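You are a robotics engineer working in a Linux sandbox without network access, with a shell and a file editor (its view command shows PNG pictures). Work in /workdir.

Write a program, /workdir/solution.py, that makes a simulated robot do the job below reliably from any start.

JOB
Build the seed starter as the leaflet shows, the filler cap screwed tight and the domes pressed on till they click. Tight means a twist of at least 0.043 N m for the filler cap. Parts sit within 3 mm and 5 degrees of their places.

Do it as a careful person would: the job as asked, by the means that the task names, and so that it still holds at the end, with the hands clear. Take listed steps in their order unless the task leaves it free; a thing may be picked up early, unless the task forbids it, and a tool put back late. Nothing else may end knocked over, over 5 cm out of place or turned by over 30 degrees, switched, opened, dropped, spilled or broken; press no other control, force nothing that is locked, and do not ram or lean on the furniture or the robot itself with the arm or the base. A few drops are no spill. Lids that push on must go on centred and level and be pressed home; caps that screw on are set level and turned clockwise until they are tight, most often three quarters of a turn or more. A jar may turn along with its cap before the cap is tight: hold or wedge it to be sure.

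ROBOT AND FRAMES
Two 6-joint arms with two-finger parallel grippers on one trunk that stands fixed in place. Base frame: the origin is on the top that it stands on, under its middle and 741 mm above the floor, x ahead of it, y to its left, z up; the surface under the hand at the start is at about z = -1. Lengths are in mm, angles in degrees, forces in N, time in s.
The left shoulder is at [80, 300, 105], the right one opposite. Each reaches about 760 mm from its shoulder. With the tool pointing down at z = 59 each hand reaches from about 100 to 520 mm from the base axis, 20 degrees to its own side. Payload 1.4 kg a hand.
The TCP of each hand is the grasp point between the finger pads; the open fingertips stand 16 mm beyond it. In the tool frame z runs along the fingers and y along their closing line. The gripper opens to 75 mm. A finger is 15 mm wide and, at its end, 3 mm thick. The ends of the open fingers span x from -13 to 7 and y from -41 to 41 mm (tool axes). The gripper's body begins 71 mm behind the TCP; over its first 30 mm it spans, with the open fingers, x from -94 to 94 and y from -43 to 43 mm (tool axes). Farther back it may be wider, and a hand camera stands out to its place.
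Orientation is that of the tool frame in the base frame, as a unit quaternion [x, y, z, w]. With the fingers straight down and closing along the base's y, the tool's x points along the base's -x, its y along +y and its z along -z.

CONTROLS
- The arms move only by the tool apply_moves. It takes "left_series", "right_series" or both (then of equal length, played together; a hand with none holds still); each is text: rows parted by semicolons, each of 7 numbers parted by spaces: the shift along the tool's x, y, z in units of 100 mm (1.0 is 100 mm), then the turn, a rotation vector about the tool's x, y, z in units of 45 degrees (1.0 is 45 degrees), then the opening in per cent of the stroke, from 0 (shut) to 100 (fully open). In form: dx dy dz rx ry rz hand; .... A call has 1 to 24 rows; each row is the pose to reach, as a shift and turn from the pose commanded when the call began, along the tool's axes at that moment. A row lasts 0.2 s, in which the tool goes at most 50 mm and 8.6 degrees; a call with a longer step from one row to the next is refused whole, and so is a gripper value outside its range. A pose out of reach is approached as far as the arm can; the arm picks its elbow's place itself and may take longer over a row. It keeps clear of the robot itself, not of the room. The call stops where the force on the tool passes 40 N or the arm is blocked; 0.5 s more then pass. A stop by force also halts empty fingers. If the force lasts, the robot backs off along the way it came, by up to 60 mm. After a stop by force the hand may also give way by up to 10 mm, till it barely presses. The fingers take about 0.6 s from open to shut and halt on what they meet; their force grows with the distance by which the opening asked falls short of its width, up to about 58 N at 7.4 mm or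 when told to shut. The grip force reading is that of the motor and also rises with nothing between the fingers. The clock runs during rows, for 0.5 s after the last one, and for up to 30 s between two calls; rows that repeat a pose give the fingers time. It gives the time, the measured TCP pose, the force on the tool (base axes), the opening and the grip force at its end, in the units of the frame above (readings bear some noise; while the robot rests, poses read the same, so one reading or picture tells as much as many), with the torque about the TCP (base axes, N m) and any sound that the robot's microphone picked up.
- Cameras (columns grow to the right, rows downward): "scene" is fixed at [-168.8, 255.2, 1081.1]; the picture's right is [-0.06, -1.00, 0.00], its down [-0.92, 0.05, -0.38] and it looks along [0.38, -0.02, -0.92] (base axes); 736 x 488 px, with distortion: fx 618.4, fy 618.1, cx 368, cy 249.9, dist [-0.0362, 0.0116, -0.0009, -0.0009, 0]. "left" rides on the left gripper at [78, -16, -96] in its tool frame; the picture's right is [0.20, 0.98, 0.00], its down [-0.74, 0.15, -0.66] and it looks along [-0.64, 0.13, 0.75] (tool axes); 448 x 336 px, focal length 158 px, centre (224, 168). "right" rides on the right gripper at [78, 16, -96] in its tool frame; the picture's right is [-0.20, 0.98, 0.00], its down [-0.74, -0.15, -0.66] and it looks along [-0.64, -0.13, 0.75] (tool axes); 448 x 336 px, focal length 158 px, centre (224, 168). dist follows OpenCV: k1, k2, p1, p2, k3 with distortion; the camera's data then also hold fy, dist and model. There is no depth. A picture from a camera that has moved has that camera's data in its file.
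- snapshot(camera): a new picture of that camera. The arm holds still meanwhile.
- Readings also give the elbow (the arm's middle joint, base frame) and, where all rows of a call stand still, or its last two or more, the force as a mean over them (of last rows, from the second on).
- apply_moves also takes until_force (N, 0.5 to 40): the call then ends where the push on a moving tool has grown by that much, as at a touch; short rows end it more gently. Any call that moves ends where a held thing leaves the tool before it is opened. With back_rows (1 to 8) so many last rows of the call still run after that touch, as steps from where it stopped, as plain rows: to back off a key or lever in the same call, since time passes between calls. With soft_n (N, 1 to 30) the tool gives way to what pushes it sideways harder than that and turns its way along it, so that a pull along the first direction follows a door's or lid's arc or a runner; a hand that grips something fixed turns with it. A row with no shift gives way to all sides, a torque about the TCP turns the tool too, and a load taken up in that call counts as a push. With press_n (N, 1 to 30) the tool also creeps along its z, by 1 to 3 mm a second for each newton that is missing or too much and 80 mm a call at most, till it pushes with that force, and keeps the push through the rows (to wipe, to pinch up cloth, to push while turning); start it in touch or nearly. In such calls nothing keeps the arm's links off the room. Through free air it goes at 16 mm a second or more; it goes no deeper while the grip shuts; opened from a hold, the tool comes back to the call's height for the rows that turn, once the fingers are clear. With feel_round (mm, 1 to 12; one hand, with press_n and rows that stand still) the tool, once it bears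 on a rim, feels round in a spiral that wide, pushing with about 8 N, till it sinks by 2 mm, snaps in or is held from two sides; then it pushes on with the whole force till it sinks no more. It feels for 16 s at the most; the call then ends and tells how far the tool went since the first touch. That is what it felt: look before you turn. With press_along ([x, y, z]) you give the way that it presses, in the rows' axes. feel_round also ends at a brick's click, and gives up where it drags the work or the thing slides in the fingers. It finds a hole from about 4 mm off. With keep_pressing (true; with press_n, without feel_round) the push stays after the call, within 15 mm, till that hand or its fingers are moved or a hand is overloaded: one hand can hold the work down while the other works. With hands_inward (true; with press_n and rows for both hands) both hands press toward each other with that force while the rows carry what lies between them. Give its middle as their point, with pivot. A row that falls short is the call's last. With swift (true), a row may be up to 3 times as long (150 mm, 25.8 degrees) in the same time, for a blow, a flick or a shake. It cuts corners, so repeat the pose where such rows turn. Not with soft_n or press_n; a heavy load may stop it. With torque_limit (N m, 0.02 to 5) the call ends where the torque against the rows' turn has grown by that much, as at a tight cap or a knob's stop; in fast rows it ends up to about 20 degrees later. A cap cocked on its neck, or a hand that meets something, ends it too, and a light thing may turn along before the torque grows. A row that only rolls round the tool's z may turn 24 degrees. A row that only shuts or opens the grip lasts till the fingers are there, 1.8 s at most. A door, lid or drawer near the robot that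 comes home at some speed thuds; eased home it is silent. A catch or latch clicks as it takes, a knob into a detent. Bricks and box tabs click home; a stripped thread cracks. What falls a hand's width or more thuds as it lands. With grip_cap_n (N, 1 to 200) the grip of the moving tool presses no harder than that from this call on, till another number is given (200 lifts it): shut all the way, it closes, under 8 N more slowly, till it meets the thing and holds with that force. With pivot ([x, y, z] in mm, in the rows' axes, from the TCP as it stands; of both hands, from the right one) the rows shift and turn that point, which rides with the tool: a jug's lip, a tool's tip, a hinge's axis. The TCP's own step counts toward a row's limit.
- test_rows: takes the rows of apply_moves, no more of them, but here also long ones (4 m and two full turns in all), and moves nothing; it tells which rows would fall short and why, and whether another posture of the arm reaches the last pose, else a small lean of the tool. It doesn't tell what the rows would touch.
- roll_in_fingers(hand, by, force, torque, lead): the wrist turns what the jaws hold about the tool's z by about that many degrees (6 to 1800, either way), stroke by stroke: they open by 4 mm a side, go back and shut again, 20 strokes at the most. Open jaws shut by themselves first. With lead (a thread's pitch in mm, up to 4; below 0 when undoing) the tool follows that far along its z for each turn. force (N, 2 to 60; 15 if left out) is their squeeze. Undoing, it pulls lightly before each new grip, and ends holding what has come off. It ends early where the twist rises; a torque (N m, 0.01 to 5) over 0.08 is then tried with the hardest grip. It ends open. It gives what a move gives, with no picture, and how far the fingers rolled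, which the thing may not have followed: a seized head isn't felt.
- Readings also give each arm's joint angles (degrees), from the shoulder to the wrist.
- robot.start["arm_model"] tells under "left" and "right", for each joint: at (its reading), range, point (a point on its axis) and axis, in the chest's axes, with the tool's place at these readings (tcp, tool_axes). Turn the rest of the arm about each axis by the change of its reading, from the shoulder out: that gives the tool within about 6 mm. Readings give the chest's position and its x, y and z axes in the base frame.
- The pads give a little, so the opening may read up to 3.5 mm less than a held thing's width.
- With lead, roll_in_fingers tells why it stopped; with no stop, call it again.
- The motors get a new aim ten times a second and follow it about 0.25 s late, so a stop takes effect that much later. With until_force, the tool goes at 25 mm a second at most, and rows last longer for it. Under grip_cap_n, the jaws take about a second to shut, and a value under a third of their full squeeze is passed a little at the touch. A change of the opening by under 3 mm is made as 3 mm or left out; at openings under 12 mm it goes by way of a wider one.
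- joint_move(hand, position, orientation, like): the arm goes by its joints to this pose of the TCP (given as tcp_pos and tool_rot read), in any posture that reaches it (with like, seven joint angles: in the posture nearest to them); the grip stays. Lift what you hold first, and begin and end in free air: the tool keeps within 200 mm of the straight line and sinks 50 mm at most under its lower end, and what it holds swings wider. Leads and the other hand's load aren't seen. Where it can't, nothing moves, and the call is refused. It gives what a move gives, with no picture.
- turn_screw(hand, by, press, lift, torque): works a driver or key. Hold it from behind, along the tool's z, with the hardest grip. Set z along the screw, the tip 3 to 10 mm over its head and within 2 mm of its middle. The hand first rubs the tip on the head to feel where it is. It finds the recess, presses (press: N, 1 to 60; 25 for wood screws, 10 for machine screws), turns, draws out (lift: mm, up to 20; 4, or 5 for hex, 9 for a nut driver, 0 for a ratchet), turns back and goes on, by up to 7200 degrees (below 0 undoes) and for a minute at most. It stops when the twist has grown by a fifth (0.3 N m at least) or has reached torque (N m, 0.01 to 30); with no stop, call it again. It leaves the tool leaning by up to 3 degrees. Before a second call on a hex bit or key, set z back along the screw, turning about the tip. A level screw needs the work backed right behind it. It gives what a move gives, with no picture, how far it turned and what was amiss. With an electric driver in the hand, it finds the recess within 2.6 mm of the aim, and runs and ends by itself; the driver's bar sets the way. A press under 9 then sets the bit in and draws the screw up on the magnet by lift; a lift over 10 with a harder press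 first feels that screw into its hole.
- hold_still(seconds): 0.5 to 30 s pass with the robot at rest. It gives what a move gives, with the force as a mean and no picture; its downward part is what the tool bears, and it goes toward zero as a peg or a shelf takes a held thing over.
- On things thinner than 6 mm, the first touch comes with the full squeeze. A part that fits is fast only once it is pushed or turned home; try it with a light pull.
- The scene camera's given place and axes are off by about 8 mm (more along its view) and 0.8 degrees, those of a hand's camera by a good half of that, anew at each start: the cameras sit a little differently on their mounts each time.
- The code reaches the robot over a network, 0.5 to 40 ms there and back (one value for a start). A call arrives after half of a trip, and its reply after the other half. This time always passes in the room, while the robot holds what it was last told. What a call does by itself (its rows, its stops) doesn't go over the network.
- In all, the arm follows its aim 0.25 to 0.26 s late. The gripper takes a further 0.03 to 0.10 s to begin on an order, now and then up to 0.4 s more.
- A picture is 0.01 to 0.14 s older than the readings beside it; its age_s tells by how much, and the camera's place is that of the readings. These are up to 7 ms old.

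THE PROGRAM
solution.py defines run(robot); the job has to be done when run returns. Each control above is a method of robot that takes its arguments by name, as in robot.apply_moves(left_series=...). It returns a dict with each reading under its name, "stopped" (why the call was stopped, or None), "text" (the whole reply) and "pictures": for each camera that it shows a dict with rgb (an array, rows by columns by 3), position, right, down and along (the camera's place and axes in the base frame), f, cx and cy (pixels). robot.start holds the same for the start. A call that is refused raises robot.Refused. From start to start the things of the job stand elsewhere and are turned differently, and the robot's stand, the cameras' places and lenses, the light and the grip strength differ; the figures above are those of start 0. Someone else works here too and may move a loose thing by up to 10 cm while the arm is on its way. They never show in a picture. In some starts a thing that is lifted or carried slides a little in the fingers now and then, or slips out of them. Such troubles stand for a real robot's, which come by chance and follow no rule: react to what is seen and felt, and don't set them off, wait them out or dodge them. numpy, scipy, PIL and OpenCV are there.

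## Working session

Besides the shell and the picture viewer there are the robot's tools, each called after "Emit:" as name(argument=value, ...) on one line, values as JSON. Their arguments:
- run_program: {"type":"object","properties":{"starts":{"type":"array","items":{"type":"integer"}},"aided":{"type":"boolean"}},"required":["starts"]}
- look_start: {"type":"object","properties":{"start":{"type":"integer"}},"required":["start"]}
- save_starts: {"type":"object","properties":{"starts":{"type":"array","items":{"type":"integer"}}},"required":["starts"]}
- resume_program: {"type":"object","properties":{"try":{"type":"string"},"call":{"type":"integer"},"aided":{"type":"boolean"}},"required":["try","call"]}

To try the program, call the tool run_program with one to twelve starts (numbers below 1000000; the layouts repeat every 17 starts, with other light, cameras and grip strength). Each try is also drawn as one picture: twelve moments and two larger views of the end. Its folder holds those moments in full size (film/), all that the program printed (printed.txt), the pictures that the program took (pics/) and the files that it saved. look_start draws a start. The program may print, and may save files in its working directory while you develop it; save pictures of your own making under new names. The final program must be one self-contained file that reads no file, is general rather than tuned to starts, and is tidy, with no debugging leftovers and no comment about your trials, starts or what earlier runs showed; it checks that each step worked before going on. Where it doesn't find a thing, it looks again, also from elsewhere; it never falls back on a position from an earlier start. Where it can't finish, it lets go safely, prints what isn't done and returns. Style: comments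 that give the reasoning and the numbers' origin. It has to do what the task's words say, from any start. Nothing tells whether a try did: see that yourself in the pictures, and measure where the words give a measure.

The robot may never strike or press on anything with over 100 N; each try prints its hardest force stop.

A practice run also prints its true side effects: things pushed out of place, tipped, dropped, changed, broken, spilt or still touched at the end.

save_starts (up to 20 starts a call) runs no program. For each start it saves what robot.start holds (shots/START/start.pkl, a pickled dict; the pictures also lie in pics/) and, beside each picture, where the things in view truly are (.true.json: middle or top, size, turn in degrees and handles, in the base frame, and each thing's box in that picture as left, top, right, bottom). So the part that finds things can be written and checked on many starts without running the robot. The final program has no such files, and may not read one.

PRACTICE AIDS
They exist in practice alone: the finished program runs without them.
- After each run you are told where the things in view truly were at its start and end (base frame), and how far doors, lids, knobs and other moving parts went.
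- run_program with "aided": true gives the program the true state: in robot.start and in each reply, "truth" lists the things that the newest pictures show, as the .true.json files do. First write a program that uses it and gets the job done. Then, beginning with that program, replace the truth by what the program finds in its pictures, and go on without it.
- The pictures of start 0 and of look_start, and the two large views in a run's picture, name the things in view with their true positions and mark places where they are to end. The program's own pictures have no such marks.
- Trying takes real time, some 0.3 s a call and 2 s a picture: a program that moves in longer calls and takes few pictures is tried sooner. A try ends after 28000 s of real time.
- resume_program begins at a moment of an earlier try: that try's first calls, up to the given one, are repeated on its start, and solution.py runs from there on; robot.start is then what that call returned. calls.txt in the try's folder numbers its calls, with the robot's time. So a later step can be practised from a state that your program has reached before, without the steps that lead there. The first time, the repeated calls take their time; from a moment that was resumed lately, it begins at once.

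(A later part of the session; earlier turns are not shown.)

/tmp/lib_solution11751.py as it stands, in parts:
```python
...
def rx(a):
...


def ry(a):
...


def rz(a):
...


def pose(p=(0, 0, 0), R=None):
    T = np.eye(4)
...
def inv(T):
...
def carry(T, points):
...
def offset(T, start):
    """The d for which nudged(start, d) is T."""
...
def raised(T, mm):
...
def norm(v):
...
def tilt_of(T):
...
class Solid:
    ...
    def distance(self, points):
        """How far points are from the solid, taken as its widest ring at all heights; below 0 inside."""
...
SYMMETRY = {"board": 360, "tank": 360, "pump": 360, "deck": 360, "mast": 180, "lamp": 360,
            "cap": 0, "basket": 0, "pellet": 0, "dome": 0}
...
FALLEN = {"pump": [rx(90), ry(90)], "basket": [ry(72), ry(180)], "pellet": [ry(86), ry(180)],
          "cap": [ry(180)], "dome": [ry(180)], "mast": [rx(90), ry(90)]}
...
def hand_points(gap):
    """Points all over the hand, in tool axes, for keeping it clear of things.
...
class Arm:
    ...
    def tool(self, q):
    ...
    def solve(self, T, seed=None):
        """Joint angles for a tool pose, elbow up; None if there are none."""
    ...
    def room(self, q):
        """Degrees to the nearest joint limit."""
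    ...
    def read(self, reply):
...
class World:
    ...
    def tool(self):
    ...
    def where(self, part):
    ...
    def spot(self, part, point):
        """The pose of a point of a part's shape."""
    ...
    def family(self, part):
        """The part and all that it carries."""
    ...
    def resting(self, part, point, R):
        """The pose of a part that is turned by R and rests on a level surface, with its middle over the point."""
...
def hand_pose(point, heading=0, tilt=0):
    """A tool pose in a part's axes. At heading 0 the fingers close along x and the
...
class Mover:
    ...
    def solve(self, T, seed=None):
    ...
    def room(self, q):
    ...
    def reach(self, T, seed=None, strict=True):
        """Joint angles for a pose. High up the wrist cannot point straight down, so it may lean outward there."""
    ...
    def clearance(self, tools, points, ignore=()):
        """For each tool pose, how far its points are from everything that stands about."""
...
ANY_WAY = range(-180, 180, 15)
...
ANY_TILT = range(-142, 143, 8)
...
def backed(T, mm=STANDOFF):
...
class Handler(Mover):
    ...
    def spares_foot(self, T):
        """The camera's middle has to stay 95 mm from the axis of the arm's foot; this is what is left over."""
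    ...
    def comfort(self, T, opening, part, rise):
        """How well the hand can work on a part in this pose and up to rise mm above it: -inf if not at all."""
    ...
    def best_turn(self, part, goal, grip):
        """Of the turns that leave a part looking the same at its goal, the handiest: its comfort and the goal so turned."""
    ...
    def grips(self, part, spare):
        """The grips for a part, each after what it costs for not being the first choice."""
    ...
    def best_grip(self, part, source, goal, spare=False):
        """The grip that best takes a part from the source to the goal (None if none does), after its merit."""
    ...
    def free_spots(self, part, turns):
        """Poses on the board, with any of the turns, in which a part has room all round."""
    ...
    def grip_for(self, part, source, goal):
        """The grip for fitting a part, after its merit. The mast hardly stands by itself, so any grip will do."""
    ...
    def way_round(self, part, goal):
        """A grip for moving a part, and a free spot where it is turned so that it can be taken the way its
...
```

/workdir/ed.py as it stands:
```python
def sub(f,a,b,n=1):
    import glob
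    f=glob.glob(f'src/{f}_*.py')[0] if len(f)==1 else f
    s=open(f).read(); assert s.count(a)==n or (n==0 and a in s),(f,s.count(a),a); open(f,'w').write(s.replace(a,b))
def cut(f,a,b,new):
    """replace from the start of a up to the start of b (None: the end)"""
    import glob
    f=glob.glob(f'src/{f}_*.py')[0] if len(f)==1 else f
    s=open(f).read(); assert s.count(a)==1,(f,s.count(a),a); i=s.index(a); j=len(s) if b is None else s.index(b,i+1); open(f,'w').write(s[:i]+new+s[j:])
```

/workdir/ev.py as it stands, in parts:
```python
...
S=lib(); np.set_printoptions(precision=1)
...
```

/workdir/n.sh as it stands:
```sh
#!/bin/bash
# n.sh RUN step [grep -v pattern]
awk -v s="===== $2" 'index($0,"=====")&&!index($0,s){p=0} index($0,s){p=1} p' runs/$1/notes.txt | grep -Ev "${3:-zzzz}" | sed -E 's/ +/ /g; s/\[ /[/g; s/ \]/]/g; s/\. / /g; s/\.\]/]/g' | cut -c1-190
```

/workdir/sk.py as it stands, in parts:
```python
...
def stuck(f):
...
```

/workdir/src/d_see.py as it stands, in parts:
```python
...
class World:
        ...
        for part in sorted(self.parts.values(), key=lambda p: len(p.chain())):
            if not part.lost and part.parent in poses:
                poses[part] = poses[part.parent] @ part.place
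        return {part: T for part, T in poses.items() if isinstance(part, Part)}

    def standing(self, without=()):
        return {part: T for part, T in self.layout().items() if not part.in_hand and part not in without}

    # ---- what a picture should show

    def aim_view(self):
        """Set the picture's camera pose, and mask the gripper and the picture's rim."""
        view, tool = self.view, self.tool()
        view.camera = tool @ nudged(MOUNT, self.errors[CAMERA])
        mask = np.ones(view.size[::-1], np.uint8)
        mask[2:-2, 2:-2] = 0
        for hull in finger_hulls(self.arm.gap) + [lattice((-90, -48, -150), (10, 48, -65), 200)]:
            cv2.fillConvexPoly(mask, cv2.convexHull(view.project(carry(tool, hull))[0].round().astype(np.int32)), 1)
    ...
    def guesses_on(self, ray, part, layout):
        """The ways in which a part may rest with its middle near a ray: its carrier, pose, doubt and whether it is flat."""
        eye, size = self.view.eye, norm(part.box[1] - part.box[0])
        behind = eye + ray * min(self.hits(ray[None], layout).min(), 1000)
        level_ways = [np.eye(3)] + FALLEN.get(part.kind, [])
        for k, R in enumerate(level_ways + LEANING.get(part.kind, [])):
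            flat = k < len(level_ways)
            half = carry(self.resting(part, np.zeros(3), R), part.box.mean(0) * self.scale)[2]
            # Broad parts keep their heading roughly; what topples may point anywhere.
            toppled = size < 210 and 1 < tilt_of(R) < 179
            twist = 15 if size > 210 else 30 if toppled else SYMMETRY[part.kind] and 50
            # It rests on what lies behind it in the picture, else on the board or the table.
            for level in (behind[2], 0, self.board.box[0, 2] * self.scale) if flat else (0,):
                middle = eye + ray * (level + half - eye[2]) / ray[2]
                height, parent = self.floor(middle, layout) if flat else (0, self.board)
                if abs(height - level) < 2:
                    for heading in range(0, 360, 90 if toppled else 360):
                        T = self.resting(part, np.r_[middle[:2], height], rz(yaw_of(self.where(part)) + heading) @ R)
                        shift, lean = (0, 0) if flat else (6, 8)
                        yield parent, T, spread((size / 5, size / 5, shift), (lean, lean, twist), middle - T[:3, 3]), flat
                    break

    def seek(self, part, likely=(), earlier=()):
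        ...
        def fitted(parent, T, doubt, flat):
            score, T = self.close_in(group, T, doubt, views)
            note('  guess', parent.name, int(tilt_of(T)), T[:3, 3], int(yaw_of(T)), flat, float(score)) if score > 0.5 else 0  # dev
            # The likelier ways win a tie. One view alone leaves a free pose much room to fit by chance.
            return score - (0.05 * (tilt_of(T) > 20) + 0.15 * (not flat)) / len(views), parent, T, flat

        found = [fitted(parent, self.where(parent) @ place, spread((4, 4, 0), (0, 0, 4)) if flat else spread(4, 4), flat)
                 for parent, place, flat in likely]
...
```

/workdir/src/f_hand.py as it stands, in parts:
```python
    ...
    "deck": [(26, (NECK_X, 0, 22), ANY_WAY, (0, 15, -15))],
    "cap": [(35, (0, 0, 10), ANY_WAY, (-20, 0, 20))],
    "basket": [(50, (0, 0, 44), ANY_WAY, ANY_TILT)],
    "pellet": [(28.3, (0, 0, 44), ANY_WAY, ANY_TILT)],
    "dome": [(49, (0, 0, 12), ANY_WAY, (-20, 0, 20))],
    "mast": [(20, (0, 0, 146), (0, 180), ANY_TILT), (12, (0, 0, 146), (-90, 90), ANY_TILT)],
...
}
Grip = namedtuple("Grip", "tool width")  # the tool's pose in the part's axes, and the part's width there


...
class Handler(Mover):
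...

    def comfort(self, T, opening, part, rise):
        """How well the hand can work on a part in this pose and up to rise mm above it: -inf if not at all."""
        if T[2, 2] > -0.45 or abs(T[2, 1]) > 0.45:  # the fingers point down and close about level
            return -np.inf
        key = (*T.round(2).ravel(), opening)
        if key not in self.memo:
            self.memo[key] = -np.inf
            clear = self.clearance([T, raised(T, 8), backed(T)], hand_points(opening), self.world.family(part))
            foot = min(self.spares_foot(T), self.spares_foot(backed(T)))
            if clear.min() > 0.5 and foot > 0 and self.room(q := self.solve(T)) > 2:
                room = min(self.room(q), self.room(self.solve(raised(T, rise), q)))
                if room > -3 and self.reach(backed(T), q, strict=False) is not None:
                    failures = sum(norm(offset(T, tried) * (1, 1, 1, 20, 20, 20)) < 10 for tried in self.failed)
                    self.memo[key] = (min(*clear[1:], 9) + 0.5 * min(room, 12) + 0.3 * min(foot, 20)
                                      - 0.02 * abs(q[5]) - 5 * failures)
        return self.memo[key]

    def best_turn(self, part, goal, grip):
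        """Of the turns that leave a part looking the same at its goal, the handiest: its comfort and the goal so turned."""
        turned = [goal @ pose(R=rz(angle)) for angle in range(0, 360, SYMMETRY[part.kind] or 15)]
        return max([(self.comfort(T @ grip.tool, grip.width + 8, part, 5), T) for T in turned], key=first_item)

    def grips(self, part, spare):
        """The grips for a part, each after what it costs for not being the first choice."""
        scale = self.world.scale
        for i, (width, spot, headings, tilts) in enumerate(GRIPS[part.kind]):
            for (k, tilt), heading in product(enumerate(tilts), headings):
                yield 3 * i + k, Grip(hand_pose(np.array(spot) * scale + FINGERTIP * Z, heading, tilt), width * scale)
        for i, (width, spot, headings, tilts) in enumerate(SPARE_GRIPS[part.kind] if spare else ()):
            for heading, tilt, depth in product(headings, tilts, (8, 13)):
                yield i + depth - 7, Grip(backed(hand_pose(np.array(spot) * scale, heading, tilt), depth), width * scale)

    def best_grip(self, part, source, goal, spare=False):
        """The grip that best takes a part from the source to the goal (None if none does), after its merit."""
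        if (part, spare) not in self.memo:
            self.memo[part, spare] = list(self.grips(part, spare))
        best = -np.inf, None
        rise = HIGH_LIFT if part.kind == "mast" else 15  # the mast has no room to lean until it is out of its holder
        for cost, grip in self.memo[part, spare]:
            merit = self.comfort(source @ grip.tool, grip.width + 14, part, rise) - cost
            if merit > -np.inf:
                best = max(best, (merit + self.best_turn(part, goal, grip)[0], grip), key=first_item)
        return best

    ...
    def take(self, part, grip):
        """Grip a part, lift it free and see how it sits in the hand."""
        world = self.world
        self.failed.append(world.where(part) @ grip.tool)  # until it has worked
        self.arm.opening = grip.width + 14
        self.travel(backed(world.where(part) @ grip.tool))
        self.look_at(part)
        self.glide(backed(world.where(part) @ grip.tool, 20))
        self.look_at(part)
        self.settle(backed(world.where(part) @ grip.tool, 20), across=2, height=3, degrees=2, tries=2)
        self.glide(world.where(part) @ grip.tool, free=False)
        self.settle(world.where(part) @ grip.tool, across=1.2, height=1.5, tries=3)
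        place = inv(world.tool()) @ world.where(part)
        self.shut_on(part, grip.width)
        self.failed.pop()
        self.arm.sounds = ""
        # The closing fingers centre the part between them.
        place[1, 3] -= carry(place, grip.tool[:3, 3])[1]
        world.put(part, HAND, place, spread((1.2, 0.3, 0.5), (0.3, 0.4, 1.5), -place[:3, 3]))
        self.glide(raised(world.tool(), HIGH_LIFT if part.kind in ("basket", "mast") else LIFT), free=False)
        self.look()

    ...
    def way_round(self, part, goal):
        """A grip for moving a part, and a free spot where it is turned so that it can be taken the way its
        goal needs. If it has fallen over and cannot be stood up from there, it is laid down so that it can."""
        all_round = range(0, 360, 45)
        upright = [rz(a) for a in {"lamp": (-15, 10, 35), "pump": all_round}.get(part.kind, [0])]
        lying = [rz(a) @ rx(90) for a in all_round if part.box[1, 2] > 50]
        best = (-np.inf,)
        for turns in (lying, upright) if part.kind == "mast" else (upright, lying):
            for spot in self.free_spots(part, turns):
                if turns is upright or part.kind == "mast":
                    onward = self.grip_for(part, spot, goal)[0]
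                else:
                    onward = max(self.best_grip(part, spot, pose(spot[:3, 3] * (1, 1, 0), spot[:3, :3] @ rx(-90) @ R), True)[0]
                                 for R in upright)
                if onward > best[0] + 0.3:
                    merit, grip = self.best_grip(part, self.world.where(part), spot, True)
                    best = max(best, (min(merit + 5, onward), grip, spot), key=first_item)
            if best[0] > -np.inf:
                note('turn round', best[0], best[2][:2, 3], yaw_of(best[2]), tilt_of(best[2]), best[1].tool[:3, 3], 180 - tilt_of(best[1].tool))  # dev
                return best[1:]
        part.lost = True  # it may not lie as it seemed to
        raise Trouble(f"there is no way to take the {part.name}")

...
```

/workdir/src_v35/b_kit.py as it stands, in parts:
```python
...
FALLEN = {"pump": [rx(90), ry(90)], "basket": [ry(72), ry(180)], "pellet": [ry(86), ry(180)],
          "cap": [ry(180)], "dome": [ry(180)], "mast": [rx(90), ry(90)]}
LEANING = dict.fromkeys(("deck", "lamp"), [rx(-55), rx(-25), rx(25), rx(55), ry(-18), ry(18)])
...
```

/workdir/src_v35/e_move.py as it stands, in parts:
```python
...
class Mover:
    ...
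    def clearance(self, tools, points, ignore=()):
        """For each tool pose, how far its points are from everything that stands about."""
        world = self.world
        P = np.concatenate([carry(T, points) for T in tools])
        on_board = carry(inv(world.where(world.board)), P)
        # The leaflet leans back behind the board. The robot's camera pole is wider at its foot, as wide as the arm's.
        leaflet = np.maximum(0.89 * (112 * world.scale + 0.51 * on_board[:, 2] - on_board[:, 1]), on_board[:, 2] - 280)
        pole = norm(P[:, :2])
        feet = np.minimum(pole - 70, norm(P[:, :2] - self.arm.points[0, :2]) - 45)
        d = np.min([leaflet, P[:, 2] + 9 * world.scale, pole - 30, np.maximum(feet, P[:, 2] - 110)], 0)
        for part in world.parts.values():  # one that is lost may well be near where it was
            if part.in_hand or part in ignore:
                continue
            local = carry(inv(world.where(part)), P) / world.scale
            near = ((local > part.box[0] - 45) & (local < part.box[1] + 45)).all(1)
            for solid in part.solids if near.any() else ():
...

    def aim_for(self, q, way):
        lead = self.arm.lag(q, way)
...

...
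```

View /workdir/v/a.png

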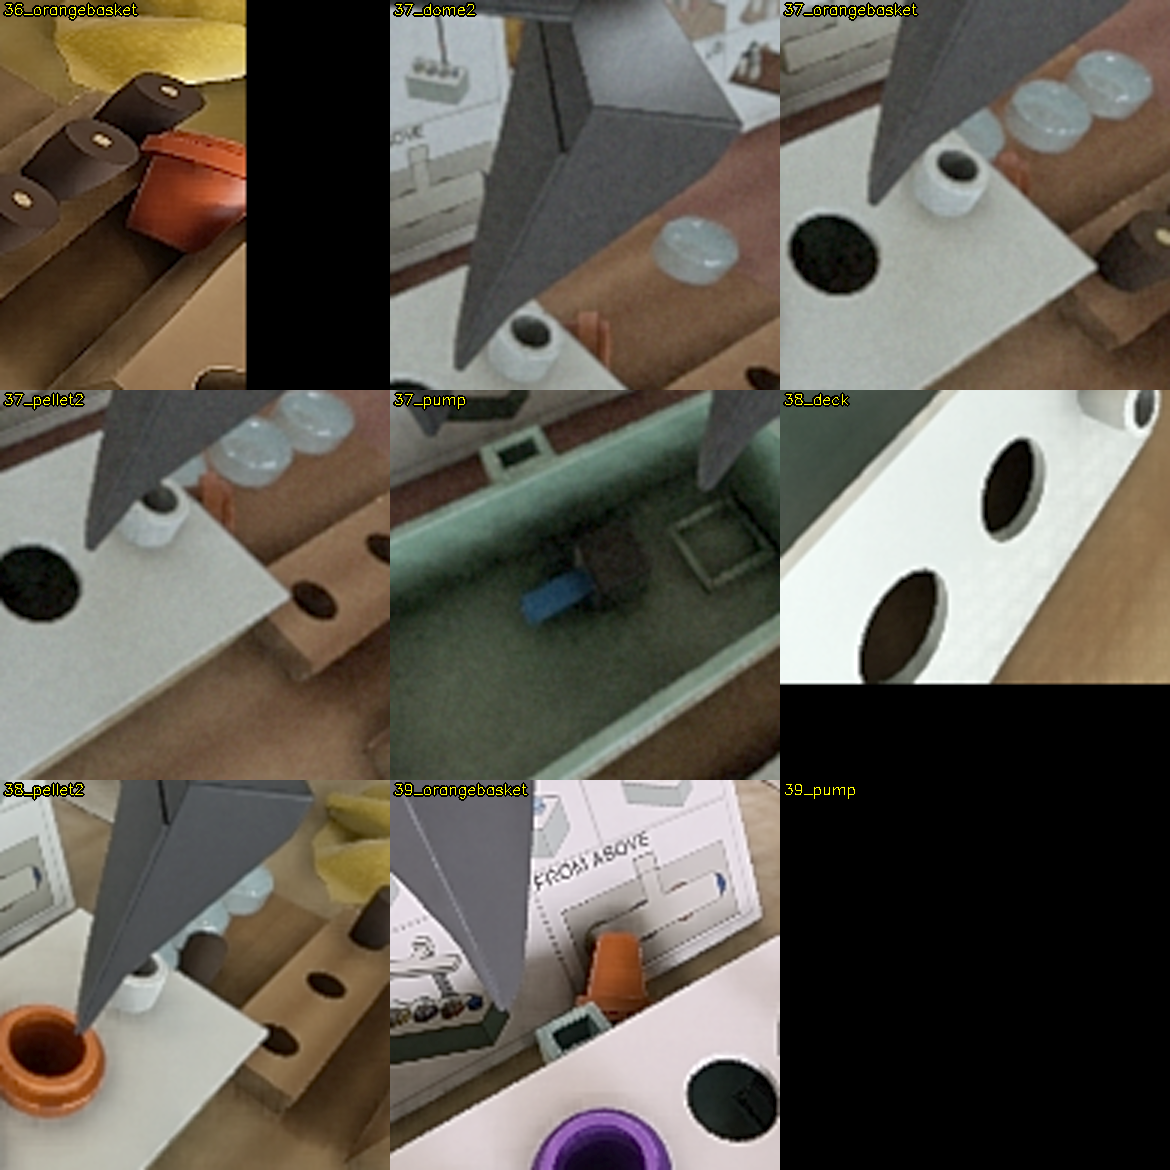

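```bash
cd /workdir && cat > /tmp/s.py <<'P'
from sk import *
from itertools import product
from collections import Counter
Z=S.Z
EXT={'basket':[(50,44),(33,30),(27.5,12)],'pellet':[(28.3,52),(28.3,44),(26,30),(22.5,12)],'pump':[(12.8,48),(12.8,58),(34.6,15)],'dome':[(49,12)]}
for f in sorted(glob.glob('stuck/*.z')):
    b,w,p,goal=stuck(f)
    if p.kind not in EXT: continue
    src=w.where(p); print('==',f[6:],S.tilt_of(src).round(),(S.inv(w.where(w.board))@src)[:3,3])
    G=[((wd,z),S.backed(S.hand_pose((0,0,z*w.scale),h,t),d),wd) for (wd,z) in EXT[p.kind] for h,t,d in product(S.ANY_WAY,range(-180,180,10),(8,13))]
    L=p.box[1,2]
    if p.kind!='dome': G+=[('ends',S.backed(S.pose((0,0,L/2*w.scale),S.rz(h)@S.rx(s)),d),L) for h,s,d in product(S.ANY_WAY,(90,-90),(8,13))]
    best={}
    for key,g,wd in G:
        T=src@g
        if T[2,2]>-0.45 or abs(T[2,1])>0.45: continue
        if b.room(b.solve(T))<2: continue
        for m in (14,7):
            c=b.clearance([T,S.raised(T,8),S.backed(T)],S.hand_points(wd*w.scale+m),[p]).min()
            best[key,m]=max(best.get((key,m),-99),c)
    print('  '.join(f'{k}:{best[k,14]:.1f}/{best[k,7]:.1f}' for k,m in best if m==14))
P
PYTHONPATH=.:$PYTHONPATH python /tmp/s.py
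```

```text
== 038_start36_orangebasket.z 45.0 [ 277.5 -107.8   10.1]
(50, 44):-2.5/-0.7  (33, 30):-2.4/-1.2  (27.5, 12):-6.7/-3.8
== 038_start37_dome2.z 180.0 [290.6 115.1  20.3]
(49, 12):-7.6/-7.6
== 038_start37_orangebasket.z 72.0 [128.3  27.8  10.8]
(50, 44):-3.8/-4.3  (33, 30):-6.3/-4.9  (27.5, 12):-3.2/-2.7  ends:-2.0/-2.2
== 038_start37_pellet2.z 81.0 [128.8   6.2   8.9]
(28.3, 52):-2.1/-1.3  (28.3, 44):-2.4/-2.3  (26, 30):-8.3/-6.9  (22.5, 12):-15.0/-14.3  ends:-14.3/-14.3
== 038_start37_pump.z 90.0 [37.6 11.3 21.3]
(12.8, 48):5.9/9.0  (12.8, 58):5.8/9.1  (34.6, 15):-0.5/0.6  ends:10.1/10.2
== 038_start38_pellet2.z 86.0 [174.   -5.4  10. ]
(28.3, 52):-1.4/-1.1  (28.3, 44):-4.4/-1.9  (26, 30):-9.3/-6.7  (22.5, 12):-5.6/-2.7  ends:-5.2/-2.4
== 038_start39_orangebasket.z 72.0 [ 20.7 155.    2.3]
(50, 44):-32.9/-30.9  (33, 30):-37.8/-35.8  (27.5, 12):-48.6/-46.6  ends:-50.6/-48.1
== 038_start39_pump.z 90.0 [  40.1 -208.1    8. ]
(12.8, 48):-37.2/-34.2  (12.8, 58):-37.4/-34.1  (34.6, 15):-29.8/-29.8  ends:-8.3/-11.4
```

```bash
cd /workdir && python - <<'P'
s=open('/tmp/s.py').read()
s=s.replace("for m in (14,7):\n            c=b.clearance([T,S.raised(T,8),S.backed(T)],S.hand_points(wd*w.scale+m),[p]).min()\n            best[key,m]=max(best.get((key,m),-99),c)",
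"for m,a in product((14,8),(0,4,-4,7,-7,10,-10)):\n            U=T@S.pose((0,a,0)); c=b.clearance([U,S.raised(U,8),S.backed(U)],S.hand_points(wd*w.scale+m),[p]).min()\n            best[key,m,abs(a)]=max(best.get((key,m,abs(a)),-99),c)")
s=s.replace("print('  '.join(f'{k}:{best[k,14]:.1f}/{best[k,7]:.1f}' for k,m in best if m==14))","for k in dict.fromkeys(k[0] for k in best): print('  ',k,*[np.array([best[k,m,a] for a in (0,4,7,10)]).round(1) for m in (14,8)])")
s=s.replace("if p.kind not in EXT: continue","if p.kind not in ('basket','pellet') or '39' in f: continue")
open('/tmp/s.py','w').write(s)
P
PYTHONPATH=.:$PYTHONPATH python /tmp/s.py; sed -n 110,240p src/a_geom.py | grep -A22 'def distance'
```

```text
== 038_start36_orangebasket.z 45.0 [ 277.5 -107.8   10.1]
   (50, 44) [-2.5 -0.5  0.9  2.7] [-0.9  0.9  2.7  4.5]
   (33, 30) [-2.4 -0.1  1.8  3.8] [-1.5 -0.9  1.2  3.8]
   (27.5, 12) [-6.7 -5.  -3.3 -1.2] [-4.3 -3.7 -2.1 -0.5]
== 038_start37_orangebasket.z 72.0 [128.3  27.8  10.8]
   (50, 44) [-3.8 -1.8 -2.1 -1.9] [-4.5 -2.6 -2.1 -2. ]
   (33, 30) [-6.3 -4.7 -2.9 -1.6] [-5.1 -2.9 -1.5 -1.8]
   (27.5, 12) [-3.2 -3.2 -1.7 -2.3] [-2.7 -2.1 -1.7 -1.7]
   ends [-2.  -2.2 -1.7 -1.9] [-2.  -1.6 -2.  -2. ]
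== 038_start37_pellet2.z 81.0 [128.8   6.2   8.9]
   (28.3, 52) [-2.1 -1.2 -1.6 -1.6] [-1.2 -1.6 -1.5 -1.8]
   (28.3, 44) [-2.4 -2.4 -2.5 -2.2] [-2.1 -2.3 -2.4 -2.4]
   (26, 30) [-8.3 -6.  -4.2 -3.7] [-7.2 -4.8 -3.6 -3.6]
   (22.5, 12) [-15.  -12.5 -11.5 -10.7] [-14.4 -12.9 -11.   -9.6]
   ends [-14.3 -12.5 -10.1  -7.8] [-14.3 -13.6 -12.5 -10.1]
== 038_start38_pellet2.z 86.0 [174.   -5.4  10. ]
   (28.3, 52) [-1.4 -1.1 -1.2 -1.8] [-1.1 -1.2 -1.6 -1.8]
   (28.3, 44) [-4.4 -1.8 -0.3 -0.2] [-2.3 -0.3  0.6  0.3]
   (26, 30) [-9.3 -6.2 -3.6 -0.8] [-7.2 -3.6 -0.8  0.8]
   (22.5, 12) [-5.6 -2.3 -1.4  0.3] [-3.2 -0.8  1.5  3.2]
   ends [-5.2 -2.7 -0.4 -0.6] [-2.4 -0.4  1.9 -0.4]
    def distance(self, points):
        """How far points are from the solid, taken as its widest ring at all heights; below 0 inside."""
        def beside(half):
            d = np.abs(p[:, :2]) - half
            return norm(p[:, :2]) - half[0] if self.round else norm(np.maximum(d, 0)) + np.minimum(d.max(1), 0)

        p = points - self.centre
        side = beside(self.box[1, :2] - self.centre[:2])
        over = np.maximum(self.box[0, 2] - p[:, 2], p[:, 2] - self.box[1, 2])
        d = np.hypot(np.maximum(side, 0), np.maximum(over, 0)) + np.minimum(np.maximum(side, over), 0)
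        if not self.round and len(self.rings) > 4:
            d = np.maximum(d, np.minimum(-beside(self.rings[-2, :2]), p[:, 2] - self.rings[-1, 2]))
        return d

    def first_hit(self, eye, rays):
        """How far along each ray (in its own lengths) the solid is first met; inf for a miss."""
        found = np.full(len(rays), np.inf)
        rays = np.where(np.abs(rays) < 1e-9, 1e-9, rays)
        slabs = (self.box[:, None] + [[[-0.1]], [[0.1]]] - eye) / rays
        near = np.maximum(slabs.min(0).max(1), 0) <= slabs.max(0).min(1)
        if not near.any():
            return found
        e, d = eye - self.centre, rays[near]
```

```bash
cd /workdir && ./n.sh 038_start38 'dome 2' 'settle' | cut -c1-150 | sed -n 10,62p
```

```text
[422] realign dome 2 0.68 0.00 1.02 [2.1 -3.6 -1.8 0.3 -0.2 2.2]
[422] look#138 0.86 dome 2:39/0.96/0.84 | err [-0 -0.3 0.3] true 395 66 48 tilt 0 yaw -97
[422] in hand [-1.7 -1.1 -2.2 -1.4 1.8 0.4] 46.70
[422] dropping dome 2 0.24
[425] dome 2: let fall for practice
[427] ===== dome 2 call 427
[429] look#139 0.87
[429] guess board 0 [386.4 -2.2 -0.1] -96 True 0.74
[429] guess board 0 [478.4 118.5 -9] -83 True 0.99
[429] guess board 180 [470.5 118.6 21.2] 96 True 1.24
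[429] guess board 6 [387.5 -8 -1.9] -98 False 0.55
[429] guess board 2 [385.8 -2.1 0.9] -95 False 0.74
[429] guess board 2 [467.5 119.5 4.1] -83 False 1.36
[429] guess board 1 [466.7 119.4 5.2] -83 False 1.38
[429] guess board 173 [465.1 119.6 25.6] 97 False 1.38
[429] guess board 173 [464.2 119.4 26.9] 98 False 1.38
[429] sighted 0 board [466.2 119.2 20.6] 1 12 False
[431] look#140 0.78
[431] guess board 0 [386.5 -2 -0.2] -97 True 0.71
[431] guess board 1 [462.7 119.4 10.5] -83 False 1.32
[431] guess board 0 [461.1 113.6 -9] -83 True 0.69
[431] guess board 180 [463.1 116.7 21.2] 96 True 0.88
[431] guess board 0 [461.1 113.6 -9] -83 True 0.70
[431] guess board 180 [463.1 116.7 21.2] 96 True 0.88
[431] guess board 3 [386.4 -2.9 -1.1] -95 False 0.68
[431] guess board 4 [386.3 -2.2 -0.1] -94 False 0.68
[431] guess board 176 [461.9 119.6 31.1] 97 False 1.32
[431] guess board 173 [461.9 119.5 30.3] 97 False 1.32
[431] guess board 174 [462.1 119.8 30.6] 96 False 1.33
[431] guess board 174 [462.4 120 30.7] 96 False 1.33
[431] guess board 1 [462.8 118.7 10.4] -82 False 1.32
[431] guess board 2 [462.9 118.6 9.9] -82 False 1.32
[431] sighted 1 board [462.6 119 25.9] 1 12 False
[434] look#141 0.78
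[434] guess board 0 [386.3 -2.4 -0.2] -95 True 0.70
[434] guess board 2 [463 119.2 10.8] -83 False 1.28
[434] guess board 0 [462.3 119 -9] -83 True 0.69
[434] guess board 179 [462.9 118.8 21.2] 96 True 0.81
[434] guess board 0 [462.3 119 -9] -83 True 0.69
[434] guess board 179 [462.9 118.8 21.2] 96 True 0.81
[434] guess board 1 [386.7 -2.4 0] -94 False 0.70
[434] guess board 3 [386.1 -3.3 -0.9] -94 False 0.68
[434] guess board 175 [461.6 119.3 30.9] 98 False 1.28
[434] guess board 175 [461.6 119.3 31] 98 False 1.28
[434] guess board 172 [462.6 121 30.9] 94 False 1.28
[434] guess board 173 [462.4 120.7 30.8] 95 False 1.28
[434] guess board 2 [463 119.2 10.8] -83 False 1.28
[434] guess board 2 [463 119.2 10.8] -83 False 1.28
[434] sighted 2 board [462.4 119.1 26.2] 2 12 False
[436] look#142 0.85 | err [0.2 -0.8 10.6] true 465 122 19 tilt 180 yaw -89
[436] at deck 160.03 0.98 0.74
[439] look#143 0.86 | err [-0.1 -0.3 8.9] true 465 122 19 tilt 180 yaw -89
[439] at deck 246.87 0.95 0.76
```

```bash
cd /workdir && ./n.sh 038_start36 'pump' 'settle|guess|at tank' | cut -c1-130 | tr -s ' ' | sed -n 9,60p
```

```text
[23] in hand [1.2 -1 -0.2 1.3 1.1 -0.1] 12.00
[23] dropping pump 0.41
[26] pump: let fall for practice
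[28] ===== pump call 28
[30] look#11 0.88
[30] sighted 0 board [222.1 608 32.1] 0 -26 True
[32] look#12 0.84
[32] sighted 1 board [222.2 607.9 32] 0 -24 True
[35] look#13 0.87 | err [-0.7 0.6 -0.6] true 218 604 35 tilt 0 yaw -10
[38] look#14 0.88 | err [-0.8 0.4 -0.5] true 218 604 35 tilt 0 yaw -10
[38] grip 40.60 [-59.3 27.7 86.7 66.2 90.9 -20.5]
[40] look#15 0.88 | err [-0.6 0.2 -0.6] true 218 604 35 tilt 0 yaw -10
[40] at pump 89.24 0.61 0.84
[42] look#16 0.78 lamp:128/0.44/0.19 | err [-0.7 0.2 -0.7] true 218 604 35 tilt 0 yaw -10
[42] at pump 99.30 0.61 0.83
[47] look#17 0.79 pump:75/0.51/0.82 lamp:88/0.41/0.16 | err [0 1.1 -1.6] true 218 604 61 tilt 0 yaw -10
[47] in hand [-0.1 0.1 1 0 -0.1 0.6] 12.00
[49] look#18 0.84 pump:62/0.48/0.63 lamp:24/0.39/0.19 | err [0.3 0.8 -1.8] true 356 340 73 tilt 1 yaw 16
[51] look#19 0.84 pump:53/0.54/0.76 | err [1.1 0.2 -1.3] true 354 341 56 tilt 1 yaw 16
[54] look#20 0.83 pump:55/0.39/0.70 | err [1.1 0.8 -1] true 356 342 57 tilt 1 yaw 16
[56] look#21 0.83 pump:38/0.40/0.72 | err [0.6 0.4 -1.4] true 355 342 48 tilt 1 yaw 16
[56] probe -0.85 [-1.7 -1 3.8]
[59] look#22 0.84 pump:53/0.51/0.70 | err [-0.1 -1.3 -0.3] true 355 342 55 tilt 0 yaw 16
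[68] realign pump 0.31 0.00 0.52 [0.4 2.5 -5.9 5.9 -2.5 0.2]
[68] look#23 0.84 pump:50/0.46/0.65 | err [-0.1 -1.7 -7.9] true 356 344 56 tilt 0 yaw 16
[78] look#24 0.84 pump:39/0.40/0.59 | err [-0.2 -2.6 -7.9] true 352 344 49 tilt 4 yaw 16
[78] probe -6.31 [-3.6 -1.1 -1.1]
[79] lowered 0.98 [-3.8 -1.1 2.8]
[83] realign pump 0.37 0.61 0.65 [-3.6 1.9 3.5 0.6 2.1 2.6]
[83] look#25 0.85 | err [2.1 1.5 -7.4] true 352 342 47 tilt 2 yaw 16
[83] at pump 76.16 0.50 0.64
[85] look#26 0.84 | err [1.9 1.9 -7.4] true 352 342 47 tilt 2 yaw 16
[85] at pump 63.04 0.54 0.67
[88] realign pump 0.47 0.78 0.75 [1.1 -2.6 2.1 1.3 0.9 -0.5]
[88] look#27 0.83 pump:54/0.32/0.68 | err [1.8 1.9 -7.4] true 352 342 47 tilt 2 yaw 16
[88] at pump 54.17 0.32 0.68
[88] pump: the pump is not where it was
[90] ===== pump call 90
[92] look#28 0.84 lamp:69/0.38/0.42
[92] sighted 0 tank [370.3 349.7 23.6] 3 10 False
[94] look#29 0.79
[94] sighted 1 board [215.9 264.3 10.9] 96 -128 False
[96] look#30 0.86
[96] sighted 2 tank [357.1 345.4 43.9] 0 0 False
[99] look#31 0.83
[99] sighted 2 tank [355.4 345.4 44.1] 3 -3 False
[99] sits 0.57 7.73 2.57
[102] look#32 0.80 lamp:79/0.47/0.35 | err [0.1 -0.1 -1.1] true 352 342 47 tilt 2 yaw 16
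[105] look#33 0.85 | err [0 -0.1 -1.1] true 352 342 47 tilt 2 yaw 16
[105] grip 40.73 [-7.8 10.9 106.1 56.2 89.1 -9.2]
[107] look#34 0.82 | err [-0.1 -0.1 -1.2] true 352 342 47 tilt 2 yaw 16
[107] at pump 77.02 0.57 0.79
```

```bash
cd /workdir && rm -rf src_v38 && cp -r src src_v38 && cat > /tmp/e.py <<'P'
from ed import *
# distances shared by the planner and the search
sub('d','''    # ---- what a picture should show
''','''    def gaps(self, points, parts):
        """How far points are from the table or the nearest of some parts; right up to 40 mm."""
        d = points[:, 2] - self.board.box[0, 2] * self.scale
        for part in parts:
            local = carry(inv(self.where(part)), points) / self.scale
            near = ((local > part.box[0] - 45) & (local < part.box[1] + 45)).all(1)
            for solid in part.solids if near.any() else ():
                d[near] = np.minimum(d[near], solid.distance(local[near]) * self.scale)
        return d

    # ---- what a picture should show
''')
cut('e','        d = np.min([leaflet','    def aim_for','''        # A part that is lost may well be near where it was.
        kit = world.gaps(P, [part for part in world.parts.values() if not part.in_hand and part not in ignore])
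        d = np.min([kit, leaflet, pole - 30, np.maximum(feet, P[:, 2] - 110)], 0)
        return np.minimum(d.reshape(len(tools), -1).min(1), 40)

''')
sub('d','''            # The likelier ways win a tie. One view alone leaves a free pose much room to fit by chance.
            return score - (0.05 * (tilt_of(T) > 20) + 0.15 * (not flat)) / len(views), parent, T, flat''',
'''            # The likelier ways win a tie. One view alone leaves a free pose much room to fit by chance.
            score -= (0.05 * (tilt_of(T) > 20) + 0.15 * (not flat)) / len(views)
            afloat = self.gaps(carry(T, part.points * self.scale), layout).min()
            return score - 0.02 * np.clip(afloat - 3, 0, 15), parent, T, flat''')
sub('d','''            # Broad parts keep their heading roughly; what topples may point anywhere.
            toppled = size < 210 and 1 < tilt_of(R) < 179
            twist = 15 if size > 210 else 30 if toppled else SYMMETRY[part.kind] and 50
''','''            # Broad parts keep their heading roughly. The others may point anywhere, if they have a heading at all.
            toppled = 1 < tilt_of(R) < 179
            twist = 15 if size > 210 else 30 if toppled or SYMMETRY[part.kind] else 0
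            headings = (0,) if twist < 30 else (0, 90, 180, 270) if toppled else (0, -60, 60)
''')
sub('d','for heading in range(0, 360, 90 if toppled else 360):','for heading in headings:')
sub('b','''"cap": [ry(180)], "dome": [ry(180)], ''','''"cap": [ry(90), ry(180)], "dome": [ry(90), ry(180)], ''')
sub('f','''    "cap": [(35, (0, 0, 10), ANY_WAY, (-20, 0, 20))],''','''    "cap": [(35, (0, 0, z), ANY_WAY, ANY_TILT) for z in (11, 5)],''')
sub('f','''    "pellet": [(28.3, (0, 0, 44), ANY_WAY, ANY_TILT)],
    "dome": [(49, (0, 0, 12), ANY_WAY, (-20, 0, 20))],''','''    "pellet": [(width, (0, 0, z), ANY_WAY, ANY_TILT) for width, z in ((28.3, 44), (28.3, 52), (24, 14))],
    "dome": [(49, (0, 0, z), ANY_WAY, ANY_TILT) for z in (14, 7)],''')
sub('f','''Grip = namedtuple("Grip", "tool width")  # the tool's pose in the part's axes, and the part's width there
''','''# The tool's pose in the part's axes, the part's width there, by how much the fingers
# open wider than that, and how far off the part's middle they come down.
Grip = namedtuple("Grip", "tool width slack aside", defaults=(14, 0))
MOST_COMFORT = 21
''')
cut('f','    def comfort(','    def best_turn','''    def comfort(self, T, opening, part, rise, nudge=0):
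        """How well the hand can work on a part in this pose and up to rise mm above it, from
        -inf (not at all) to MOST_COMFORT. It may push loose domes aside by nudge mm."""
        if T[2, 2] > -0.45 or abs(T[2, 1]) > 0.45:  # the fingers point down and close about level
            return -np.inf
        key = (*T.round(2).ravel(), opening)
        if key not in self.memo:
            self.memo[key] = -np.inf
            way, points, own = [T, raised(T, 8), backed(T)], hand_points(opening), self.world.family(part)
            clear = self.clearance(way, points, own) + nudge
            if nudge and clear.min() > 0:
                loose = [p for p in self.world.parts.values() if p.kind == "dome" and p.parent is self.world.board]
                clear = np.minimum(clear, self.clearance(way, points, own + loose))
            foot = min(self.spares_foot(T), self.spares_foot(backed(T)))
            if clear.min() > 0.5 and foot > 0 and self.room(q := self.solve(T)) > 2:
                room = min(self.room(q), self.room(self.solve(raised(T, rise), q)))
                if room > -3 and self.reach(backed(T), q, strict=False) is not None:
                    failures = sum(norm(offset(T, tried) * (1, 1, 1, 20, 20, 20)) < 10 for tried in self.failed)
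                    self.memo[key] = (min(*clear[1:], 9) + 0.5 * min(room, 12) + 0.3 * min(foot, 20)
                                      - 0.02 * abs(q[5]) - 5 * failures)
        return self.memo[key]

''')
sub('f','''                yield i + depth - 7, Grip(backed(hand_pose(np.array(spot) * scale, heading, tilt), depth), width * scale)
''','''                T = backed(hand_pose(np.array(spot) * scale, heading, tilt), depth)
                yield i + depth - 7, Grip(T, width * scale)
                # Where a round part lies against something, a finger wedges in between and rolls it aside.
                for aside in () if SYMMETRY[part.kind] else (0, -5, 5):
                    yield i + depth, Grip(T @ pose(aside * Y), width * scale, 4, aside)
''')
sub('f','''self.memo[part, spare] = list(self.grips(part, spare))''','''self.memo[part, spare] = sorted(self.grips(part, spare), key=first_item)''')
sub('f','''            merit = self.comfort(source @ grip.tool, grip.width + 14, part, rise) - cost
            if merit > -np.inf:
''','''            if 2 * MOST_COMFORT - cost < best[0]:
                break
            merit = self.comfort(source @ grip.tool, grip.width + grip.slack, part, rise, 4 * (grip.slack < 10)) - cost
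            if merit + MOST_COMFORT > best[0]:
''')
sub('f','self.arm.opening = grip.width + 14','self.arm.opening = grip.width + grip.slack')
sub('f','place[1, 3] -= carry(place, grip.tool[:3, 3])[1]','place[1, 3] -= carry(place @ grip.tool, -grip.aside * Y)[1]')
sub('f','''        lying = [rz(a) @ rx(90) for a in all_round if part.box[1, 2] > 50]
''','''        lying = [rz(a) @ R for a in all_round for R in FALLEN.get(part.kind, ()) if tilt_of(R) < 179]
''')
sub('f','''                    onward = max(self.best_grip(part, spot, pose(spot[:3, 3] * (1, 1, 0), spot[:3, :3] @ rx(-90) @ R), True)[0]
                                 for R in upright)
''','''                    stood = pose(spot[:3, 3] * (1, 1, 0), self.world.where(self.world.board)[:3, :3])
                    onward = max(self.best_grip(part, spot, stood @ pose(R=R), True)[0] for R in upright)
''')
P
PYTHONPATH=. python /tmp/e.py; cat > sk2.py <<'P'
from sk import *
for f in sys.argv[1:]:
    b,w,p,goal=stuck(f); print('==',f[6:],flush=True)
    for k in range(3):
        t=time.time(); b.memo.clear()
        if b.grip_for(p,w.where(p),goal)[1]: print('  direct'); break
        try: g,spot=b.way_round(p,goal)
        except S.Trouble as e: print('  ',e,round(time.time()-t)); break
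        T=w.where(p)@g.tool
        print('  ',g[1:],g.tool[:3,3],'hand tilt',round(180-S.tilt_of(T)),'->',round(180-S.tilt_of(spot@g.tool)),b.solve(T).round(),b.solve(b.best_turn(p,spot,g)[1]@g.tool).round(),'part',round(S.tilt_of(spot)),round(time.time()-t),'s',flush=True)
        p.parent,p.place=w.board,S.inv(w.where(w.board))@spot
P
ls stuck/*.z | grep -v -E '39_|deck' | timeout 570 xargs -P 2 -n 1 sh -c 'OMP_NUM_THREADS=1 python sk2.py $0 > /tmp/sk_$(basename $0).txt 2>&1'; cat /tmp/sk_*.txt
```

```text
== 038_start36_orangebasket.z
   (np.float64(50.03234020071006), 4, 5) [-5.6  3.7 50.7] hand tilt 27 -> 34 [ 49.  25.  97.  71. 113.  20.] [-50. -16. 139.  24.  90.  -1.] part 0 6 s
  direct
== 038_start37_dome2.z
   there is no way to take the dome 2 222
== 038_start37_orangebasket.z
   (np.float64(47.42443401913648), 4, 5) [-9.  -2.8 52. ] hand tilt 36 -> 38 [ 18.   7. 121.  49. 125.  58.] [-54.  14. 126.  76.  74.  23.] part 0 4 s
  direct
== 038_start37_pellet2.z
   there is no way to take the pellet 2 227
== 038_start37_pump.z
   (np.float64(12.164009609132707), 14, 0) [-7.7  2.1 45.6] hand tilt 15 -> 15 [-38.   8. 122.  39.  83.  58.] [-84.   4. 125.  38.  83.  58.] part 90 15 s
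   (np.float64(12.164009609132707), 14, 0) [-6.8  0.  49.9] hand tilt 32 -> 58 [-92.  35.  95.  72.  67.  45.] [-95.  20. 108.  50.  33. -88.] part 0 2 s
  direct
== 038_start38_pellet2.z
   (np.float64(28.179281708576795), 4, -5) [-7.9 -5.  42.7] hand tilt 12 -> 12 [ 34.  23. 100.  49.  81. -45.] [-49.   7. 120.  43.  97.  34.] part 86 267 s
   (np.float64(28.179281708576795), 14, 0) [-6.8  0.  48.1] hand tilt 28 -> 58 [-59.  40.  86.  81.  79.  22.] [-56. -16. 154. -16.  89.  -2.] part 0 2 s
  direct
```

```bash
cd /workdir && cat > /tmp/e.py <<'P'
from ed import *
cut('f','        best = (-np.inf,)\n','            if best[0] > -np.inf:','''        source, best = self.world.where(part), (-np.inf,)

        def onward(spot):
            if tilt_of(spot) < 45 or part.kind == "mast":
                return self.grip_for(part, spot, goal)[0]
            stood = pose(spot[:3, 3] * (1, 1, 0), self.world.where(self.world.board)[:3, :3])
            return max(self.best_grip(part, spot, stood @ pose(R=R), True)[0] for R in upright)

        for turns in (lying, upright) if part.kind == "mast" else (upright, lying):
            for spot in self.free_spots(part, turns):
                merit, grip = self.best_grip(part, source, spot, True)
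                if merit + 5 > best[0] + 0.3:
                    best = max(best, (min(merit + 5, onward(spot)), grip, spot), key=first_item)
''')
P
PYTHONPATH=. python /tmp/e.py; cat > sk3.py <<'P'
"""planner on made-up poses"""
from sk import *
for a in sys.argv[1:]:
    name,x,y,R=a.split(':')
    b,w,p,goal=stuck('stuck/038_start37_dome2.z'); print('==',a,flush=True)
    for n in ('orange basket','pellet 2','pellet 3','pump'): w.parts[n].parent=w.parts['tank']; w.parts[n].place=S.pose()
    p=w.parts[name]; p.parent=w.board; p.place=w.resting(p,np.array([float(x),float(y),0]),eval(R,vars(S)))
    for k in range(3):
        t=time.time(); b.memo.clear()
        if b.grip_for(p,w.where(p),goal)[1]: print('  direct'); break
        try: g,spot=b.way_round(p,goal)
        except S.Trouble as e: print('  ',e,round(time.time()-t)); break
        T=w.where(p)@g.tool; U=b.best_turn(p,spot,g)[1]@g.tool
        print('  ',g[2:],g.tool[:3,3],'hand tilt',round(180-S.tilt_of(T)),'->',round(180-S.tilt_of(U)),b.solve(T).round(),b.solve(U).round(),'part',round(S.tilt_of(spot)),b.clearance([T,U],S.hand_points(60),[p]),round(time.time()-t),'s',flush=True)
        p.parent,p.place=w.board,S.inv(w.where(w.board))@spot
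P
export OMP_NUM_THREADS=1; (timeout 560 python sk3.py 'dome 2:245:30:ry(180)' 'dome 2:150:-20:ry(180)' > /tmp/a.txt 2>&1 & timeout 560 python sk3.py 'cap:-100:-100:ry(180)' > /tmp/b.txt 2>&1; python sk2.py stuck/038_start38_pellet2.z >> /tmp/b.txt; wait); cat /tmp/a.txt /tmp/b.txt
```

```text
== dome 2:245:30:ry(180)
   (14, 0) [-5.  -2.9  1.1] hand tilt 46 -> 44 [ 34.  24. 104.  63. 134. 104.] [-71.  32. 111.  79.  74.  20.] part 90 [5.3 8.7] 137 s
   (14, 0) [-6.1  0.  18.4] hand tilt 40 -> 50 [  6. -14. 158.  48. 129. -74.] [-80. -17. 156.  -5.  69. -21.] part 0 [12.9  0.9] 13 s
  direct
== dome 2:150:-20:ry(180)
   there is no way to take the dome 2 34
== cap:-100:-100:ry(180)
   (14, 0) [-2.4 -9.  -4.3] hand tilt 46 -> 44 [-70. -16. 152.  12.  58. -40.] [-71.  32. 112.  78.  74.  20.] part 90 [2.7 5.7] 170 s
   (14, 0) [-10.    0.   18.8] hand tilt 40 -> 50 [  9. -12. 158.  49. 128. -70.] [-85.   0. 141.  -6.  66. -24.] part 0 [10.2  1.2] 19 s
  direct
== 038_start38_pellet2.z
   (np.float64(28.179281708576795), 4, -5) [-7.9 -5.  42.7] hand tilt 12 -> 12 [ 34.  23. 100.  49.  81. -45.] [-46.   6. 121.  41.  89.  -7.] part 86 35 s
   (np.float64(28.179281708576795), 14, 0) [-6.8  0.  48.1] hand tilt 28 -> 58 [-44.  45.  78.  86.  93.  -5.] [-56. -16. 154. -16.  89.  -2.] part 0 10 s
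  direct
```

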